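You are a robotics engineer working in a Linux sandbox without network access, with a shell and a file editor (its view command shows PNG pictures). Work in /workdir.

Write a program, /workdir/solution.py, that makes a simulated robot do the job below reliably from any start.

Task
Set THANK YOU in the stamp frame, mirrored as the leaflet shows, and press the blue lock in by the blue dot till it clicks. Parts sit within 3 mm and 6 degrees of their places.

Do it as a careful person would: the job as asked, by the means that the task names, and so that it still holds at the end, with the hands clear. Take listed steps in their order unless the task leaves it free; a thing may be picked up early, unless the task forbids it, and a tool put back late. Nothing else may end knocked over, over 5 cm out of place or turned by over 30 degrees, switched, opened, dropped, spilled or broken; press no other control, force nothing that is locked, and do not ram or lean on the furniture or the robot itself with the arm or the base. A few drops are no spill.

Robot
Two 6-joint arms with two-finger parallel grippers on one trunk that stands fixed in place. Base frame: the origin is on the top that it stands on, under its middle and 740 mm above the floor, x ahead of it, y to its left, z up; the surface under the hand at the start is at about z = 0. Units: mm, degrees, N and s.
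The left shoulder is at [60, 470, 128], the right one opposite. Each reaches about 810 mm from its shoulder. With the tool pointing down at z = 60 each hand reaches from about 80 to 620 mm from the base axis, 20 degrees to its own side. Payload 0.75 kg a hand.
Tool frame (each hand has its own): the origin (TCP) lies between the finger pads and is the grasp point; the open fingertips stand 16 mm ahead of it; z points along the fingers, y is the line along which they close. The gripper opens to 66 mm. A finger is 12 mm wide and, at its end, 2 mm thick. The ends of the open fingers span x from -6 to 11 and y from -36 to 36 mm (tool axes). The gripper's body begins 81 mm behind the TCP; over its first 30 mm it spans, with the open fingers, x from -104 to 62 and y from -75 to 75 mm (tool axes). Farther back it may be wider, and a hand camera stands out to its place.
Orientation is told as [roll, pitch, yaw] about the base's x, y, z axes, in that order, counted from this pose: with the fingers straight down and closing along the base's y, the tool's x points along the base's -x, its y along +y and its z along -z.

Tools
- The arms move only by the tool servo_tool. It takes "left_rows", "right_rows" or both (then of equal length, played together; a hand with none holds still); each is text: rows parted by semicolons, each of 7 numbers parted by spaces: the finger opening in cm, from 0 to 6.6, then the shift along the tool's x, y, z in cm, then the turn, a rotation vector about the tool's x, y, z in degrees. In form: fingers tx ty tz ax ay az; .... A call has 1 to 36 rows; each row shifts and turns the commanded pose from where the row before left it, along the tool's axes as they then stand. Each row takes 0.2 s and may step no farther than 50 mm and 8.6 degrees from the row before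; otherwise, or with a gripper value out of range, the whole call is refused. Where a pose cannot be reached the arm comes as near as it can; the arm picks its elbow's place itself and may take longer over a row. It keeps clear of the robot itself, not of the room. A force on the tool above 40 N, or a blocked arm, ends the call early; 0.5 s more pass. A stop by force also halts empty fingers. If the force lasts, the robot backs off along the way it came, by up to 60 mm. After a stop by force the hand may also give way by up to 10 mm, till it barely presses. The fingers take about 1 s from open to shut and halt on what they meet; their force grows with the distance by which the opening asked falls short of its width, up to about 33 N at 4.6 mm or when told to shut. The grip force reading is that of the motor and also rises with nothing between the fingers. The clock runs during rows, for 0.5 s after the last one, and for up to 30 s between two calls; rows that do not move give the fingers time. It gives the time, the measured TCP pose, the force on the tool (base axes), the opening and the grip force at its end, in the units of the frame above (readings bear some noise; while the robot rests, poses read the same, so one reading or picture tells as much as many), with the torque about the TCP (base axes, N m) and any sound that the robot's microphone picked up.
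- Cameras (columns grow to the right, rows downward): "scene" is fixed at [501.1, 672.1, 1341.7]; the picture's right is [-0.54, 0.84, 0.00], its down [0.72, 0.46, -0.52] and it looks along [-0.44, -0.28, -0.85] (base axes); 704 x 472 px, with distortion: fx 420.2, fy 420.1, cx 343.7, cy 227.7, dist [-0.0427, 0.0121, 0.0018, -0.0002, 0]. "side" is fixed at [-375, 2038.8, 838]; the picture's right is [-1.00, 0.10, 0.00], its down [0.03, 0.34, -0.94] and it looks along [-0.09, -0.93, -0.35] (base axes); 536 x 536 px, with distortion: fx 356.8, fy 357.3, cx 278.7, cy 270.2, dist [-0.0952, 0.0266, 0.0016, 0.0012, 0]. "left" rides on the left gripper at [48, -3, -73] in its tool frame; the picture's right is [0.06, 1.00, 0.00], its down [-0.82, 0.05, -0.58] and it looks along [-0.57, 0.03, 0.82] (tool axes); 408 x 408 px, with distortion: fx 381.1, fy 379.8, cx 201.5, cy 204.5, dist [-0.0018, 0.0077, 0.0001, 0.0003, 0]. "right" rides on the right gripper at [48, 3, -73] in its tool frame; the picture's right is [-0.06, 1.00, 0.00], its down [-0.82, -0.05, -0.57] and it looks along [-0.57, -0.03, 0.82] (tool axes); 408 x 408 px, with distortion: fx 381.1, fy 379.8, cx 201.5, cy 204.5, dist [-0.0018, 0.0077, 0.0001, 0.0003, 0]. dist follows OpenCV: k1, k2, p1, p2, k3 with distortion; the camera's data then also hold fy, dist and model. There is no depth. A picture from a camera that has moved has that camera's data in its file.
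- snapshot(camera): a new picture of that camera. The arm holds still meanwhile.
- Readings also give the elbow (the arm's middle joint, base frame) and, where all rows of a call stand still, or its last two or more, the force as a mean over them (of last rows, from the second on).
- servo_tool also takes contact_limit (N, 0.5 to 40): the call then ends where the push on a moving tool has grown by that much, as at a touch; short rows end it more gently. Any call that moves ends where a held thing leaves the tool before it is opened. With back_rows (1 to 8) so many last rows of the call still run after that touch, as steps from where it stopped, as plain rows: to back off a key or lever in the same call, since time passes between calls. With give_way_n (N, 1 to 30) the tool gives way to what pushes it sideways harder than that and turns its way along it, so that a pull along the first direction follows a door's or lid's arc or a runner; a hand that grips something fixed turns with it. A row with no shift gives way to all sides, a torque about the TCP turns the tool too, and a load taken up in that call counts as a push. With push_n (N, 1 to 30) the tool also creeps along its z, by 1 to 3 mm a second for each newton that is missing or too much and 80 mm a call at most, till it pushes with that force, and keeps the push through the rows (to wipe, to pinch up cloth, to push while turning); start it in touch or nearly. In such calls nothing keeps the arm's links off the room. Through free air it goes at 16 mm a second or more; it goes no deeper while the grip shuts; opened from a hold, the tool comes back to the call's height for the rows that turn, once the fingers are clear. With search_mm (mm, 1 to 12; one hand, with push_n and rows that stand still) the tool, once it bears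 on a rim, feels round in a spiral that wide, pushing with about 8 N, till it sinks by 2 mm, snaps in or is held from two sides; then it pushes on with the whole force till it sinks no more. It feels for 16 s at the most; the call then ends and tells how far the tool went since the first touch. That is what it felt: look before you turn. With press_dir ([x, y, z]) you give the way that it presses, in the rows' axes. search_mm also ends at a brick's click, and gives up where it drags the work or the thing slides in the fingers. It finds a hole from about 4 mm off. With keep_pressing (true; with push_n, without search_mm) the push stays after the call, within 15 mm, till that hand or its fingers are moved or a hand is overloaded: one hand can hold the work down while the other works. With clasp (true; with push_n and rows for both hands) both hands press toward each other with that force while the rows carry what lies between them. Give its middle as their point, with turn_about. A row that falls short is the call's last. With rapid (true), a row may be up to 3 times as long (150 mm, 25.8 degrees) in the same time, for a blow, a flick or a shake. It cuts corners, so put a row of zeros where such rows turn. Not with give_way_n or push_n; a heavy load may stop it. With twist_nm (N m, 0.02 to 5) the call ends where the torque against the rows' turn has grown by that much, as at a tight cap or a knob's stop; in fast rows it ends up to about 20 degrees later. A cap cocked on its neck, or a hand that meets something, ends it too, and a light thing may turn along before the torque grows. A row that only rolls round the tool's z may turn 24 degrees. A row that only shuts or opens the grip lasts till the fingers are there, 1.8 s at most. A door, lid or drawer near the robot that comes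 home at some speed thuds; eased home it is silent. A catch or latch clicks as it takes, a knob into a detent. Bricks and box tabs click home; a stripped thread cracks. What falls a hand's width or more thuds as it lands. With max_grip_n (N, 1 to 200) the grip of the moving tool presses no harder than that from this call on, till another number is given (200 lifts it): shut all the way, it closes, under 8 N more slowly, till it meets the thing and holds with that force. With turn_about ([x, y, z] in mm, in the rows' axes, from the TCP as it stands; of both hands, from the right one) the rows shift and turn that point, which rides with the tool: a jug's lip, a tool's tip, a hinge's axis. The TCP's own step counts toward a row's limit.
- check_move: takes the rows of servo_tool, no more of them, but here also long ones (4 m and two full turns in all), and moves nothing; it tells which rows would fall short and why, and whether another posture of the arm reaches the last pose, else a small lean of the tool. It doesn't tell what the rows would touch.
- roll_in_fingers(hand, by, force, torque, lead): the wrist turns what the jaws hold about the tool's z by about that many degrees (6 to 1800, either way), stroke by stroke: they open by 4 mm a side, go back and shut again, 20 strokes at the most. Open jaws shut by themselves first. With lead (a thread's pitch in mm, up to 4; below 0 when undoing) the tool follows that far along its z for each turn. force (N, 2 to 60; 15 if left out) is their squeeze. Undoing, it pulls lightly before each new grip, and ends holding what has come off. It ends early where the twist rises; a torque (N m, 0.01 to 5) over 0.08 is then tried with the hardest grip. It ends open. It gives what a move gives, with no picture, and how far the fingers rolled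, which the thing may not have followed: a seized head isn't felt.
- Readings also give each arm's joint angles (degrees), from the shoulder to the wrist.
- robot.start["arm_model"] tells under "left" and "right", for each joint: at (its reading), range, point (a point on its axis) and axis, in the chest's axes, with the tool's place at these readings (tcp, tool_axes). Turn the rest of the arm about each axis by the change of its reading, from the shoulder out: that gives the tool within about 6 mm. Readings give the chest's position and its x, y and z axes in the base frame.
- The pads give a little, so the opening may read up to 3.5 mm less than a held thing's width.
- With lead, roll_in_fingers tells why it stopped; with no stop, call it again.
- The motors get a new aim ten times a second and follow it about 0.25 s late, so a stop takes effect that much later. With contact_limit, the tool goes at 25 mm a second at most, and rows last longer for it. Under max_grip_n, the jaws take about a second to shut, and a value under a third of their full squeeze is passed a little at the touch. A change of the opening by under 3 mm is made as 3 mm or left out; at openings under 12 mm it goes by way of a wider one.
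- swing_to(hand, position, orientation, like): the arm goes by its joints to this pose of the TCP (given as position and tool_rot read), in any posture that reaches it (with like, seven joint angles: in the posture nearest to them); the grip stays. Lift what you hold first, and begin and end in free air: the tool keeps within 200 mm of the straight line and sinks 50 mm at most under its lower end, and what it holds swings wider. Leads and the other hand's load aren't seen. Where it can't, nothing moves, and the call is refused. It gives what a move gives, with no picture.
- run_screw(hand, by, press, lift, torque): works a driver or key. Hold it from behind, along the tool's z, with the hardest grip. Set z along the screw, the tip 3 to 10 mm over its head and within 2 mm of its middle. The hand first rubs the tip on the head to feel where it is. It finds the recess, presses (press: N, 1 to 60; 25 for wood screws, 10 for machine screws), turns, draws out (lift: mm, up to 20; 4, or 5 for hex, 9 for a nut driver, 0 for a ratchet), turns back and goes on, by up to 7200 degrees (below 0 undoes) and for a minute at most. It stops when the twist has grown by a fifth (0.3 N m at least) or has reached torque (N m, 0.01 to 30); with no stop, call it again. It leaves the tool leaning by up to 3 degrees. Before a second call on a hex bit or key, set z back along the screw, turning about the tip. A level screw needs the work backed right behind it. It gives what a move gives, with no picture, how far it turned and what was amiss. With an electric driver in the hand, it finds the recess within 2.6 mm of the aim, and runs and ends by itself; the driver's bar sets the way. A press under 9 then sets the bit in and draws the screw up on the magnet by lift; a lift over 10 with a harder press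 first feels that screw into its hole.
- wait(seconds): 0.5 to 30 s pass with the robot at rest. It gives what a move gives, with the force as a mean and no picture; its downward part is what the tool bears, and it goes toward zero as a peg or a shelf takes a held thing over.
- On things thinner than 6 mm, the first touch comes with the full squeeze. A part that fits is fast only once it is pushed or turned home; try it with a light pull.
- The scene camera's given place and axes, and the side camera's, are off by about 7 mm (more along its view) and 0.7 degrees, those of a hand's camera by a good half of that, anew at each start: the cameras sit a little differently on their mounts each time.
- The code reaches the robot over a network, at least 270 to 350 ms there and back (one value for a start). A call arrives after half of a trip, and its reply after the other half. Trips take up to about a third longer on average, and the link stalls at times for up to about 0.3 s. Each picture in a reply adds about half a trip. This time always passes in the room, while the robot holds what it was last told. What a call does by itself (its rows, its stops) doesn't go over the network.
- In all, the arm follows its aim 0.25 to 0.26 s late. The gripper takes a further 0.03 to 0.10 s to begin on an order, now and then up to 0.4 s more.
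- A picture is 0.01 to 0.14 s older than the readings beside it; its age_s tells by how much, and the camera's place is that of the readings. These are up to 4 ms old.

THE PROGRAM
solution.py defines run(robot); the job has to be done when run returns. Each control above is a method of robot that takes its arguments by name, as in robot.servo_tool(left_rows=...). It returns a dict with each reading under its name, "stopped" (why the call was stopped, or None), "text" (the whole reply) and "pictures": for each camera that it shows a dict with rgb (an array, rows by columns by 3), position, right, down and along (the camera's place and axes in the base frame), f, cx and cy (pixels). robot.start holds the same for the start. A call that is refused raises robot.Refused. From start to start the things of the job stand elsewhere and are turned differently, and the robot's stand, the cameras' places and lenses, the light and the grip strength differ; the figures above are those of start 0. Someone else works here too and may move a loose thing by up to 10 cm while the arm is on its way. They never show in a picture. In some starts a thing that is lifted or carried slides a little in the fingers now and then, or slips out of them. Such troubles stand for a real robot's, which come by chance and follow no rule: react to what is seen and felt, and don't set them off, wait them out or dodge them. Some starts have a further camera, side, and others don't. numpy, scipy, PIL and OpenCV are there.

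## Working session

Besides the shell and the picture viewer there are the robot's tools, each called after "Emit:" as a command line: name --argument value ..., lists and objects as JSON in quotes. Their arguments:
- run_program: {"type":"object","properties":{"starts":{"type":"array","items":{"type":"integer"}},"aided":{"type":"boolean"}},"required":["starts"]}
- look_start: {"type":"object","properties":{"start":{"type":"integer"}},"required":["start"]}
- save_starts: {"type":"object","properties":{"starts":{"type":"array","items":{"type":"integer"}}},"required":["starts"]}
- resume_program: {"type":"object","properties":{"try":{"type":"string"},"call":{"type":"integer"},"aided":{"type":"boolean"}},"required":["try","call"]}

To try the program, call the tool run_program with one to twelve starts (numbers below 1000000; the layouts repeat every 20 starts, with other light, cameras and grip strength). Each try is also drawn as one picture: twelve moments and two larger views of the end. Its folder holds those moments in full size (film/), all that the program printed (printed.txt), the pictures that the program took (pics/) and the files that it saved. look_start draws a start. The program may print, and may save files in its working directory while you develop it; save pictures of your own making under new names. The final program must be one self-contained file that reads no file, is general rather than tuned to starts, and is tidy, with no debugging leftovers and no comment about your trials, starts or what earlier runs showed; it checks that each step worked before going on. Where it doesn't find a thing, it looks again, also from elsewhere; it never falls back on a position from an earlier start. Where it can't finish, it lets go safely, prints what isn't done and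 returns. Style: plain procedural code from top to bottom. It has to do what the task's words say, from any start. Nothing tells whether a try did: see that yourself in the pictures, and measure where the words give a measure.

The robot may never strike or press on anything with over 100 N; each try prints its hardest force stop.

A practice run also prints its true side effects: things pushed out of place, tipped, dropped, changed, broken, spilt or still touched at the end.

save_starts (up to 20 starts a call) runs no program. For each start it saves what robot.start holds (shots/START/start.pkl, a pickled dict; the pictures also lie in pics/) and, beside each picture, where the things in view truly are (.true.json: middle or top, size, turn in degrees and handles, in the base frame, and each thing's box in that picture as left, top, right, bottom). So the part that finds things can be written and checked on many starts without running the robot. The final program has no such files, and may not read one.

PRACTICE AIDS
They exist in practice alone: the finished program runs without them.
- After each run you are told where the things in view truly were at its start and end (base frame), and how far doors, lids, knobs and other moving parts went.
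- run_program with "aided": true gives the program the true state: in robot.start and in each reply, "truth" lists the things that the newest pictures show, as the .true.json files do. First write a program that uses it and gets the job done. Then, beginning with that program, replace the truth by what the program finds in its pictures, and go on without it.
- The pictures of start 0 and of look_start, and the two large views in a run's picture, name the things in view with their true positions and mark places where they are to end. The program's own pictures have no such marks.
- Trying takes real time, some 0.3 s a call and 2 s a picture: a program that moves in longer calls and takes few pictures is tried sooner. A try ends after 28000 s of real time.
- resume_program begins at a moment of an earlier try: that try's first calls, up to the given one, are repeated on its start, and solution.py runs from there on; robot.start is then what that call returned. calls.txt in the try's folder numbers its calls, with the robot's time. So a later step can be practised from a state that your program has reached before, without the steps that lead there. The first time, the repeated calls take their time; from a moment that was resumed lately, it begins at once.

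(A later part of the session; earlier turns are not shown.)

View /workdir/v/a.png

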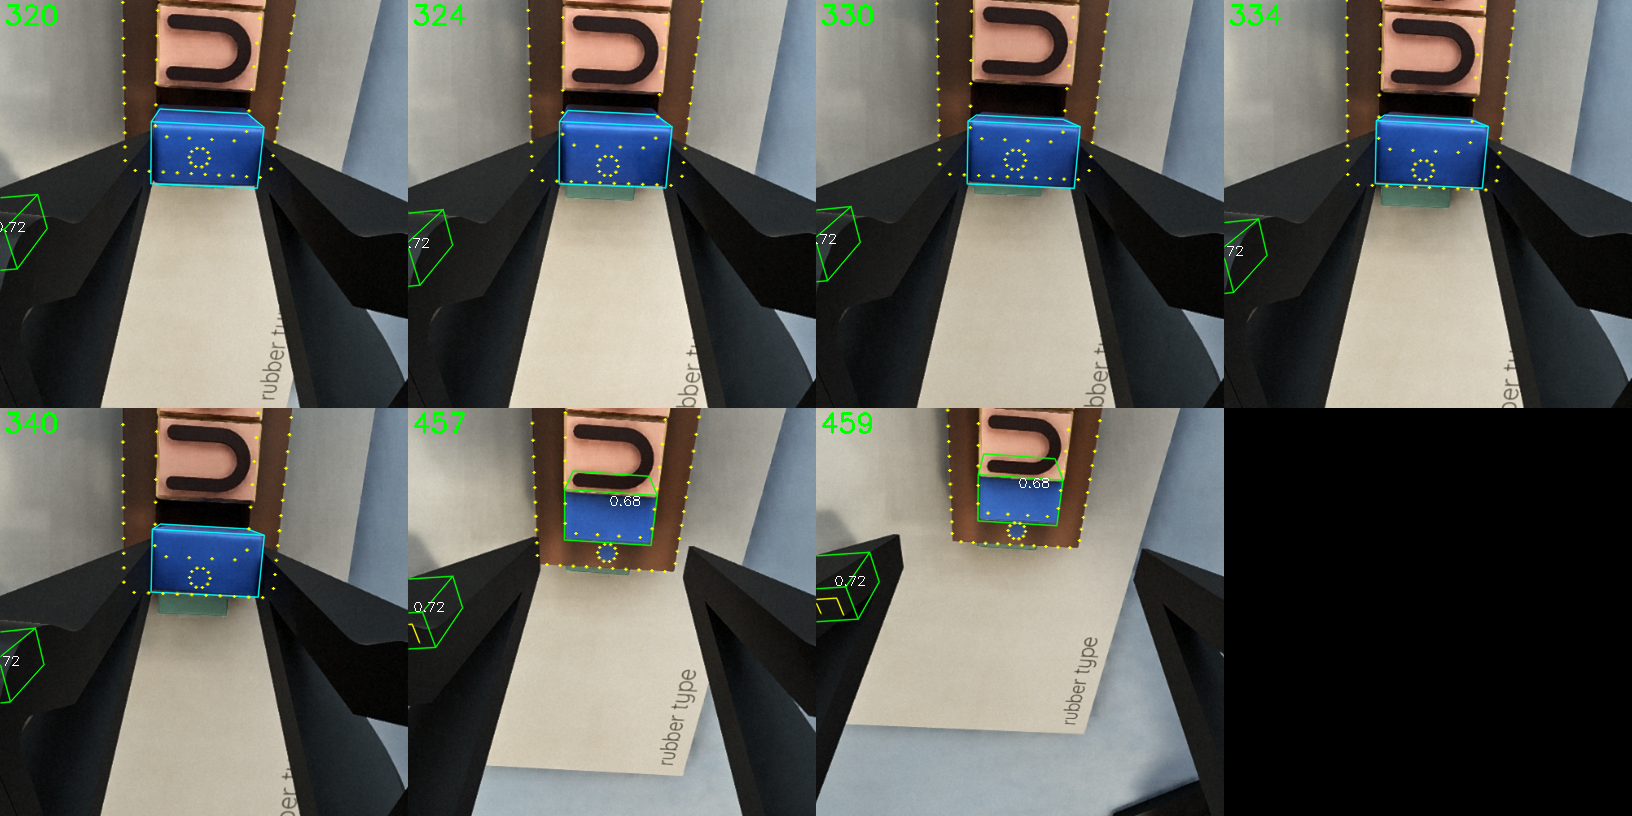

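```bash
cd /workdir; wc -l p[1-9].py dev*.py; cat p1.py p2.py
```

```text
  228 p1.py
  257 p2.py
  245 p3.py
  185 p4.py
  378 p5.py
  173 p6.py
  222 p7.py
  136 p9.py
  112 dev.py
   44 devhooks.py
   44 devtail.py
 2024 total
"""Sets THANK YOU in the stamp frame and presses the blue lock in.

The hand cameras do all the seeing. The arms are calibrated on the frame and its
board, the parts are found by fitting their edges, and each part is then stood
up or handed over as needed, lowered into the channel and slid up to the last.

Lengths are in mm and angles in radians. Poses are 4 x 4 matrices, singly or in
stacks. A part's x runs along the line of type, its y is the letter's up and its
z points out of the printing face. The frame's axes are those of a set letter.
"""
import functools
import itertools
from types import SimpleNamespace

import cv2
import numpy as np
from scipy.optimize import least_squares
from scipy.spatial.transform import Rotation

DEG = np.pi / 180
X, Y, Z = np.eye(3)
CORNERS = np.array(list(itertools.product([-0.5, 0.5], repeat=3)))
INNARDS = np.array(list(itertools.product([-0.4, 0, 0.4], repeat=3)))

# The parts, in the order in which they are set, starting away from the blue dot.
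LINE = ['T', 'H', 'A', 'N', 'K', 'spacer', 'Y', 'O', 'U', 'lock']
LETTER_WIDTHS = dict(T=18, H=20, A=24, N=22, K=19, Y=23, O=25, U=21, E=17, L=16, W=30)
SIZES = {name: np.array([width, 28.0, 33.0]) for name, width in LETTER_WIDTHS.items()}
SIZES.update(spacer=np.array([12.0, 28.0, 28.0]), lock=np.array([16.0, 28.0, 29.0]),
             unread=np.array([22.0, 28.0, 33.0]))
ARC = np.column_stack([np.cos(np.linspace(0, 2 * np.pi, 33)), np.sin(np.linspace(0, 2 * np.pi, 33))])
# The strokes of the mirrored letters, in a square from -1 to 1.
STROKES = dict(
    A=[[(-1, -1), (0, 1), (1, -1)], [(-0.67, -0.35), (0.67, -0.35)]],
    E=[[(-1, 1), (1, 1), (1, -1), (-1, -1)], [(1, 0), (-0.65, 0)]],
    H=[[(-1, 1), (-1, -1)], [(1, 1), (1, -1)], [(-1, 0), (1, 0)]],
    K=[[(1, 1), (1, -1)], [(-1, 1), (1, -0.2)], [(0.35, 0.19), (-1, -1)]],
    L=[[(1, 1), (1, -1), (-1, -1)]],
    N=[[(-1, 1), (-1, -1), (1, 1), (1, -1)]],
    O=[ARC],
    T=[[(-1, 1), (1, 1)], [(0, 1), (0, -1)]],
    U=[[(-1, 1), *(ARC[16:] * [1, 0.7] - [0, 0.3]), (1, 1)]],
    W=[[(-1, 1), (-0.5, -1), (0, 0.6), (0.5, -1), (1, 1)]],
    Y=[[(-1, 1), (0, 0), (1, 1)], [(0, 0), (0, -1)]])
INK_HEIGHT, INK_RELIEF = 18.6, 1.9
BEVEL = 0.25
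BOARD_SIZE = np.array([540.0, 280.0, 12.0])
FRAME_SIZE = np.array([230.0, 52.0, 26.0])
LEAFLET_SIZE = np.array([590.0, 100.0, 300.0])
LEAFLET_LEAN = 33 * DEG
CHANNEL_SIZE = np.array([201.2, 28.5, 14.5])
DOT_X = -108.9
BOARD_TOP = BOARD_SIZE[2]
FRAME_TOP = BOARD_TOP + FRAME_SIZE[2]
CHANNEL_FLOOR = FRAME_TOP - CHANNEL_SIZE[2]
PARTS_TOP = 58.0
ENTRY_GAP = 7.0

# The arms.
SIDE = dict(left=1, right=-1)
UPPER_ARM, FOREARM, WRIST_TO_TCP = np.hypot(300, 60), 300.0, 200.0
ELBOW_KINK = np.arctan2(60, 300)
TOOL_DOWN = np.diag([-1.0, 1.0, -1.0, 1.0])
WIDE_OPEN = 66.0
FINGER_ROOM = 6.5
PAD_GIVE = 0.9
FINGERTIP = np.array([3.3, 0.0, 16.0])
# Cross-sections of a finger: the tool's z, its span in x, and its span in y beyond half the opening.
FINGER_SECTIONS = [(16, (-1.6, 8.3), (0, 2.1)), (-30, (-17.5, 18), (4.2, 20.4)), (-60, (-30, 27), (6, 27))]
# The gripper's rail, motor, camera and wrist, as opposite corners in the tool's axes.
HAND_BOXES = [((-32, -78, -104), (26, 78, -76)), ((-104, -24, -135), (-30, 24, -84)),
              ((36, -16, -100), (64, 16, -64)), ((-36, -32, -230), (36, 32, -104))]
PARKED = np.array([0, -15, 105, 0, 90, 0]) * DEG


# ---------------------------------------------------------------- geometry

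def make_pose(rotation=np.eye(3), position=(0, 0, 0)):
    rotation, position = np.asarray(rotation, float), np.asarray(position, float)
    pose = np.zeros(np.broadcast_shapes(rotation.shape[:-2], position.shape[:-1]) + (4, 4))
    pose[..., :3, :3], pose[..., :3, 3], pose[..., 3, 3] = rotation, position, 1
    return pose


def shift(vector):
    return make_pose(position=vector)


def turn(axis, angle=1.0):
    """The pose that turns about an axis, or by a rotation vector."""
    vector = np.asarray(axis) * np.asarray(angle)[..., None]
    matrices = Rotation.from_rotvec(vector.reshape(-1, 3)).as_matrix()
    return make_pose(matrices.reshape(vector.shape + (3,)))


def invert(pose):
    back = np.swapaxes(pose[..., :3, :3], -1, -2)
    return make_pose(back, -(back @ pose[..., :3, 3:])[..., 0])


def carry(pose, points):
    """Points given in a pose's axes, in the axes that the pose is given in."""
    return points @ np.swapaxes(pose[..., :3, :3], -1, -2) + pose[..., None, :3, 3]


def nudge(pose, step):
    """A pose shifted and turned on the spot by six numbers in the base's axes."""
    rotation = turn(step[..., 3:6])[..., :3, :3] @ pose[..., :3, :3]
    return make_pose(rotation, pose[..., :3, 3] + step[..., :3])


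def difference(pose, origin):
    """The step that nudges origin to pose."""
    rotation = pose[..., :3, :3] @ np.swapaxes(origin[..., :3, :3], -1, -2)
    vector = Rotation.from_matrix(rotation.reshape(-1, 3, 3)).as_rotvec()
    return np.concatenate([pose[..., :3, 3] - origin[..., :3, 3],
                           vector.reshape(rotation.shape[:-1])], -1)


def length(vector):
    return np.linalg.norm(vector, axis=-1)


def unit(vector):
    return vector / (length(vector)[..., None] + 1e-12)


def ramp(value, low, high):
    """0 at low, 1 at high."""
    return np.clip((value - low) / (high - low), 0, 1)


def grid(*axes):
    return np.array(list(itertools.product(*axes)), float)


def box_distance(points, pose, size):
    """How far points lie outside a box; negative inside."""
    beyond = np.abs((points - pose[:3, 3]) @ pose[:3, :3]) - size / 2
    return length(np.maximum(beyond, 0)) + np.minimum(beyond.max(-1), 0)


def slot(name):
    """A part's place in the frame's axes, with the line tight against the channel's far end."""
    before = sum(SIZES[other][0] for other in LINE[:LINE.index(name)])
    width, _, height = SIZES[name]
    return shift([CHANNEL_SIZE[0] / 2 - before - width / 2, 0, FRAME_SIZE[2] / 2 - CHANNEL_SIZE[2] + height / 2])


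# ---------------------------------------------------------------- kinematics

def shoulder(hand):
    return np.array([60.0, 470.0 * SIDE[hand], 128.0])


def forward(hand, joints):
    swing, lift, elbow, twist, bend, roll = np.moveaxis(joints, -1, 0)
    upper = turn(Z, swing) @ turn(Y, lift + ELBOW_KINK)
    fore = turn(Z, swing) @ turn(Y, lift + elbow)
    tool = fore @ turn(Z, twist) @ turn(Y, bend) @ turn(Z, roll)
    tool[..., :3, 3] = (shoulder(hand) + UPPER_ARM * upper[..., :3, 2]
                        + FOREARM * fore[..., :3, 2] + WRIST_TO_TCP * tool[..., :3, 2])
    return tool


def inverse(hand, tool):
    """Joint angles with the elbow up; the arm is stretched where the pose is too far."""
    wrist = tool[..., :3, 3] - WRIST_TO_TCP * tool[..., :3, 2] - shoulder(hand)
    cosine = (length(wrist) ** 2 - UPPER_ARM ** 2 - FOREARM ** 2) / (2 * UPPER_ARM * FOREARM)
    fold = np.arccos(np.clip(cosine, -1, 1))
    swing = np.arctan2(wrist[..., 1], wrist[..., 0])
    lift = (np.arctan2(length(wrist[..., :2]), wrist[..., 2])
            - np.arctan2(FOREARM * np.sin(fold), UPPER_ARM + FOREARM * np.cos(fold)))
    rest = turn(Y, -lift - fold) @ turn(Z, -swing) @ tool
    return np.stack([swing, lift - ELBOW_KINK, fold + ELBOW_KINK,
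                     np.arctan2(rest[..., 1, 2], rest[..., 0, 2]),
                     np.arccos(np.clip(rest[..., 2, 2], -1, 1)),
                     np.arctan2(rest[..., 2, 1], -rest[..., 2, 0])], -1)


def gravity_loads(joints):
    """How gravity loads the shoulder, the elbow and the two joints after it, each on a scale of about 1."""
    _, lift, elbow, twist, bend, _ = np.moveaxis(joints, -1, 0)
    upper, fore = np.sin(lift + ELBOW_KINK), np.sin(lift + elbow)
    tool = np.cos(lift + elbow) * np.cos(twist) * np.sin(bend) + fore * np.cos(bend)
    return np.stack([0.6 * upper + 0.36 * fore + 0.1 * tool - 0.8, 0.9 * fore + 0.25 * tool - 0.8,
                     np.sin(twist) * np.sin(bend), tool], -1)


def joint_errors(joints, calibration):
    """How far the joints truly stand from their readings: offsets, and sag under gravity."""
    errors = np.broadcast_to(calibration[:6], joints.shape).copy()
    errors[..., 1:5] += gravity_loads(joints) * calibration[6:10]
    return errors


def friction_band(joints):
    """Reading minus command lies in a band: its middle and half width. A joint turns only at the band's edge."""
    loads = gravity_loads(joints)
    middle = np.array([0, 1.44, 0.48, 0.07, -0.06, 0]) + loads[..., :1] * [0, 1.6, 0, 0, 0, 0] + loads[..., 3:] * [0, 0, 0, 0, 0.3, 0]
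    half = np.array([0.17, 1.2, 0.48, 0.22, 0.19, 0.21]) + loads[..., :1] * [0, 0.7, 0, 0, 0, 0]
    return middle * DEG, half * DEG


def true_pose(arm, joints):
    return forward(arm.hand, joints + joint_errors(joints, arm.calibration))


def joints_for(arm, tool):
    joints = inverse(arm.hand, tool)
    return joints - joint_errors(joints - joint_errors(joints, arm.calibration), arm.calibration)


def nominal_mount(hand):
    side = SIDE[hand]
    return shift([47.8, -3 * side, -73.7]) @ turn(Z, (90 - 3.45 * side) * DEG) @ turn(X, -35.1 * DEG)


def camera_mount(arm):
    return nudge(nominal_mount(arm.hand), arm.calibration[10:])


def strain(joints):
    """A cost that grows toward the limits of the joints and is infinite beyond them."""
    low = np.array([-120, -45, 22, -95, 15, -169]) * DEG
    high = np.array([120, 80, 140, 95, 119, 169]) * DEG
    margin = np.minimum(joints - low, high - joints) / (np.array([10, 10, 25, 50, 12, 15]) * DEG)
    return np.where((margin > 0).all(-1), (np.clip(1 - margin, 0, 1) ** 2).sum(-1), np.inf)


# ---------------------------------------------------------------- clearance

def box_surface(low, high, spacing):
    low, high = np.array(low, float), np.array(high, float)
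    points = grid(*[np.linspace(a, b, int((b - a) / spacing) + 2) for a, b in zip(low, high)])
    return points[((points == low) | (points == high)).any(1)]


def box_corners(boxes):
    return np.vstack([grid(*zip(low, high)) for low, high in boxes])


def finger_points(opening):
    points = []
    for side in (-1, 1):
        tip, middle, root = finger_corners(opening, side).reshape(3, 4, 3)
        rings = [tip + (middle - tip) * part for part in (0, 0.13, 0.27, 0.45, 0.7, 1)] + [(middle + root) / 2, root]
        points += rings + [(ring[:2].mean(0), ring[2:].mean(0)) for ring in rings[2:]]
    return np.vstack(points)


@functools.cache
def finger_outline():
    """The fingertips as seen along the line on which they close."""
    tip, middle, _ = finger_corners(0, 1).reshape(3, 4, 3)[:, :2] * [1, 0, 1]
    return np.linspace(tip, middle, 31).reshape(-1, 3)


@functools.cache
def body_points():
    points = np.vstack([box_surface(low, high, 26) for low, high in HAND_BOXES[:3]])
    return np.vstack([points[points[:, 2] > -120], box_surface(*HAND_BOXES[3], 70)])


def slab(top):
    return shift([300, 0, top - 100]), np.array([3000, 3000, 200])


def leaflet_box(world):
    return world.leaflet @ shift(LEAFLET_SIZE * [0, 0.5, 0.5]), LEAFLET_SIZE


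def frame_boxes(world):
    """The frame's four walls, its floor and its stops."""
    solids = [([0, side * 20.1, 0], [230, 11.8, 26]) for side in (-1, 1)] + [([side * 107.8, 0, 0], [14.4, 52, 26]) for side in (-1, 1)]
    solids += [([0, 0, -7.25], [230, 52, 11.5]), ([0, 0, -9], [252, 30, 8]), ([0, 0, -9], [30, 74, 8])]
    return [(world.frame @ shift(middle), np.array(size)) for middle, size in solids]


def line_boxes(world):
    return [(world.frame @ slot(name), SIZES[name]) for name in LINE[:world.count]]


def part_boxes(world, skip=None):
    return [(thing.pose, thing.size) for thing in world.things if thing is not skip] + line_boxes(world)


def obstacles(world, skip=None):
    """The boxes that a hand keeps clear of, as poses and sizes. At first it stays high and near."""
    trunk = (shift([-20, 0, 500]), np.array([140, 140, 1000]))
    if world.leaflet is None:
        return [trunk, slab(90), (shift([1060, 0, 0]), np.array([1000, 2000, 1000]))]
    return [trunk, slab(0), leaflet_box(world), (world.board, BOARD_SIZE)] + frame_boxes(world) + part_boxes(world, skip)


def clearance(tools, points, boxes):
    """The least distance, up to 30 mm, from points that ride on each tool pose to the boxes."""
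    middle = (points.min(0) + points.max(0)) / 2
    radius = length(points - middle).max()
    middles = carry(tools, middle[None])[:, 0]
    gaps = np.full(len(tools), 30.0)
    for pose, size in boxes:
        near = box_distance(middles, pose, size) < radius + 30
        if near.any():
            local = carry((invert(pose) @ tools[near]).astype(np.float32), points.astype(np.float32))
            beyond = np.abs(local) - (size / 2).astype(np.float32)
            gaps[near] = np.minimum(gaps[near], beyond.max(-1).min(-1))
    return gaps


def hand_points(arm):
    """The gripper with whatever it holds."""
    points = [finger_points(arm.width), body_points()]
    if arm.held is not None:
        points.append(carry(arm.grip, CORNERS * arm.held.size))
    return np.vstack(points)


# ---------------------------------------------------------------- moving

def listen(world, reply):
    sounds = [line for line in reply['text'].splitlines() if line.startswith('heard')]
    world.clicked |= any('snap' in sound or 'click' in sound for sound in sounds)
    return reply


def closing_axis(grip):
    return np.abs(grip[1, :3]).argmax()


def holding(arm):
    return arm.held is not None and arm.width > arm.held.size[closing_axis(arm.grip)] - 5


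def note_reply(world, reply):
    world.reply = listen(world, reply)
    for arm in world.arms:
        rotation = Rotation.from_euler('xyz', reply[arm.hand + '_tool_rot'], degrees=True).as_matrix()
        arm.reading = make_pose(rotation, reply[arm.hand + '_position']) @ TOOL_DOWN
        arm.joints = inverse(arm.hand, arm.reading)
        if holding(arm):
            world.last_seen[arm.held.name] = arm.reading[:3, 3]
        arm.width = float(np.clip(reply[arm.hand + '_gripper_width'], 0, WIDE_OPEN))


def whereabouts(arm):
    """The tool's true pose. The skew is how its last picture's pose differed from its reading."""
    return true_pose(arm, inverse(arm.hand, nudge(arm.reading, arm.skew)))


def effort(hand, path):
    """How many rows each step of a path through joint space needs."""
    poses = forward(hand, path)
    steps = difference(poses[1:], poses[:-1])
    return np.maximum(length(steps[:, :3]) / 47, length(steps[:, 3:]) / (8.2 * DEG)) + 1e-6


def play(world, arm, commands, **options):
    """Runs through commanded joint angles, a row or more each. False if the robot ended the move early."""
    path = np.vstack([arm.command, commands])
    counts = np.ceil(effort(arm.hand, path)).astype(int)
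    pieces = [np.linspace(start, end, count + 1)[1:] for start, end, count in zip(path, commands, counts)]
    poses = forward(arm.hand, np.vstack([arm.command, *pieces]))
    steps = difference(invert(poses[:-1]) @ poses[1:], np.eye(4)) / [10, 10, 10, DEG, DEG, DEG]
    rows = [' '.join(f'{value:.4f}' for value in [arm.opening / 10, *step]) for step in steps]
    for first in range(0, len(rows), 36):
        note_reply(world, world.robot.servo_tool(**{arm.hand + '_rows': ';'.join(rows[first:first + 36])}, **options))
        if world.reply['stopped'] or 'out of reach' in world.reply['text']:
            arm.command, arm.in_step = arm.joints, False
            return False
    arm.command = commands[-1]
    return True


def drive(world, arm, path):
    """Takes the readings along a path. Each joint is led across its friction band a row before it has to turn,
    and one that is stuck beyond the band keeps some of that further lead for its first few degrees."""
    path = np.vstack([arm.joints, path])
    middle, half = friction_band(path)
    lead = arm.command - arm.joints + middle[0]
    senses = [np.clip(lead / half[0], -1, 1)]
    stuck = np.clip(lead - senses[0] * half[0], -0.5 * DEG, 0.5 * DEG)
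    for step in np.diff(path, axis=0):
        senses.append(np.clip(senses[-1] + step / (0.05 * DEG), -1, 1))
    senses = np.array(senses[1:] + senses[-1:])
    further = stuck * (stuck * senses > 0) * np.exp(-np.abs(path - path[0]) / (2 * DEG))
    return play(world, arm, path - middle + senses * half + further)


def set_fingers(world, arm, opening):
    arm.opening = opening
    play(world, arm, arm.command[None])


def swing(world, arm, joints):
    """Goes to joint angles by an absolute command, so that the rows which follow start from a known pose."""
    tool = forward(arm.hand, joints)
    angles = Rotation.from_matrix((tool @ TOOL_DOWN)[:3, :3]).as_euler('xyz', degrees=True)
    try:
        note_reply(world, world.robot.swing_to(hand=arm.hand, position=tool[:3, 3].tolist(), orientation=angles.tolist(),
                                               like=list(world.reply[arm.hand + '_joint angles'])))
    except world.robot.Refused:
        return
    arm.in_step = not world.reply['stopped']
    arm.command = joints if arm.in_step else arm.joints


def route(world, arm, goal):
    """A path through joint space to the goal, arched as high as it takes to stay clear of everything."""
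    parts = np.linspace(0, 1, 61)[:, None]
    boxes, points, best = obstacles(world, arm.held) + [slab(PARTS_TOP)], hand_points(arm), None
    for lift, elbow in [(0, 0), (-5, 0), (-12, 6), (-22, 16), (-35, 35)]:
        arch = np.sqrt(np.abs(np.sin(np.pi * parts))) * np.array([0, lift, elbow, 0, 0, 0]) * DEG
        path = arm.joints + parts * (goal - arm.joints) + arch
        gaps = clearance(true_pose(arm, path), points, boxes)
        if best is None or gaps.min() > best[0]:
            best = gaps.min(), path
        if gaps.min() >= min(gaps[0], gaps[-1], 24) - 2:
            break
    progress = np.r_[0, np.cumsum(1.08 * effort(arm.hand, best[1]))]
    pace = np.r_[0.5, np.ones(int(progress[-1])), 0.5, 0.15]
    marks = np.cumsum(pace) / pace.sum() * progress[-1]
    return np.column_stack([np.interp(marks, progress, angles) for angles in best[1].T])


def move_joints(world, arm, joints):
    """A move through free air, which begins by parking the other arm."""
    other = world.arms[arm is world.arms[0]]
    if np.abs(joints - PARKED).max() > 1e-6 and np.abs(other.joints - PARKED).max() > 8 * DEG:
        move_joints(world, other, PARKED)
    arm.skew = np.zeros(6)
    for _ in range(3):
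        if not arm.in_step:
            swing(world, arm, arm.joints - [0, 3 * DEG, 0, 0, 0, 0])
        if drive(world, arm, route(world, arm, joints)) and np.abs(arm.joints - joints).max() < 2.3 * DEG:
            return
        arm.in_step = False


def travel(world, arm, tool):
    move_joints(world, arm, joints_for(arm, tool))


def glide(world, arm, tool, pace=8.0):
    """A straight move at a pace in mm a row."""
    here = whereabouts(arm)
    way = difference(tool, here)
    count = int(max(length(way[:3]) / pace, length(way[3:]) / (4 * DEG))) + 1
    parts = np.cumsum(np.r_[np.ones(count), 0.3]) / (count + 0.3)
    readings = forward(arm.hand, joints_for(arm, nudge(here, way * parts[:, None])))
    return drive(world, arm, inverse(arm.hand, nudge(readings, -arm.skew)))


def tip_miss(arm, tool):
    """How the fingertips are shifted and turned from where a tool pose would put them, in the tool's axes."""
    return difference(invert(tool @ shift(FINGERTIP)) @ whereabouts(arm) @ shift(FINGERTIP), np.eye(4))


def place_tool(world, arm, tool, tolerances):
    """Glides to a pose and corrects what friction leaves over, until the fingertips are within
    tolerance along each of the tool's axes. False if something is in the way."""
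    for _ in range(4):
        if not glide(world, arm, tool):
            return False
        miss = tip_miss(arm, tool)
        if length(miss[:3]) > 8:
            return False
        if (np.abs(miss) < [*tolerances, *[1.5 * DEG] * 3]).all():
            break
    return True


def rise(world, arm, direction=Z):
    """Draws the hand straight out until it and its load are above all the parts."""
    here = whereabouts(arm)
    way = (PARTS_TOP + 12 - carry(here, hand_points(arm))[:, 2].min()) / direction[2]
    return way < 8 or glide(world, arm, shift(direction * way) @ here, pace=12)


def look(world, arm):
    shot = listen(world, world.robot.snapshot(camera=arm.hand))['pictures'][arm.hand]
    view = make_view(arm, shot, arm.width)
    arm.skew = difference(forward(arm.hand, view.joints), arm.reading)
    read_colours(view)
    return view
```

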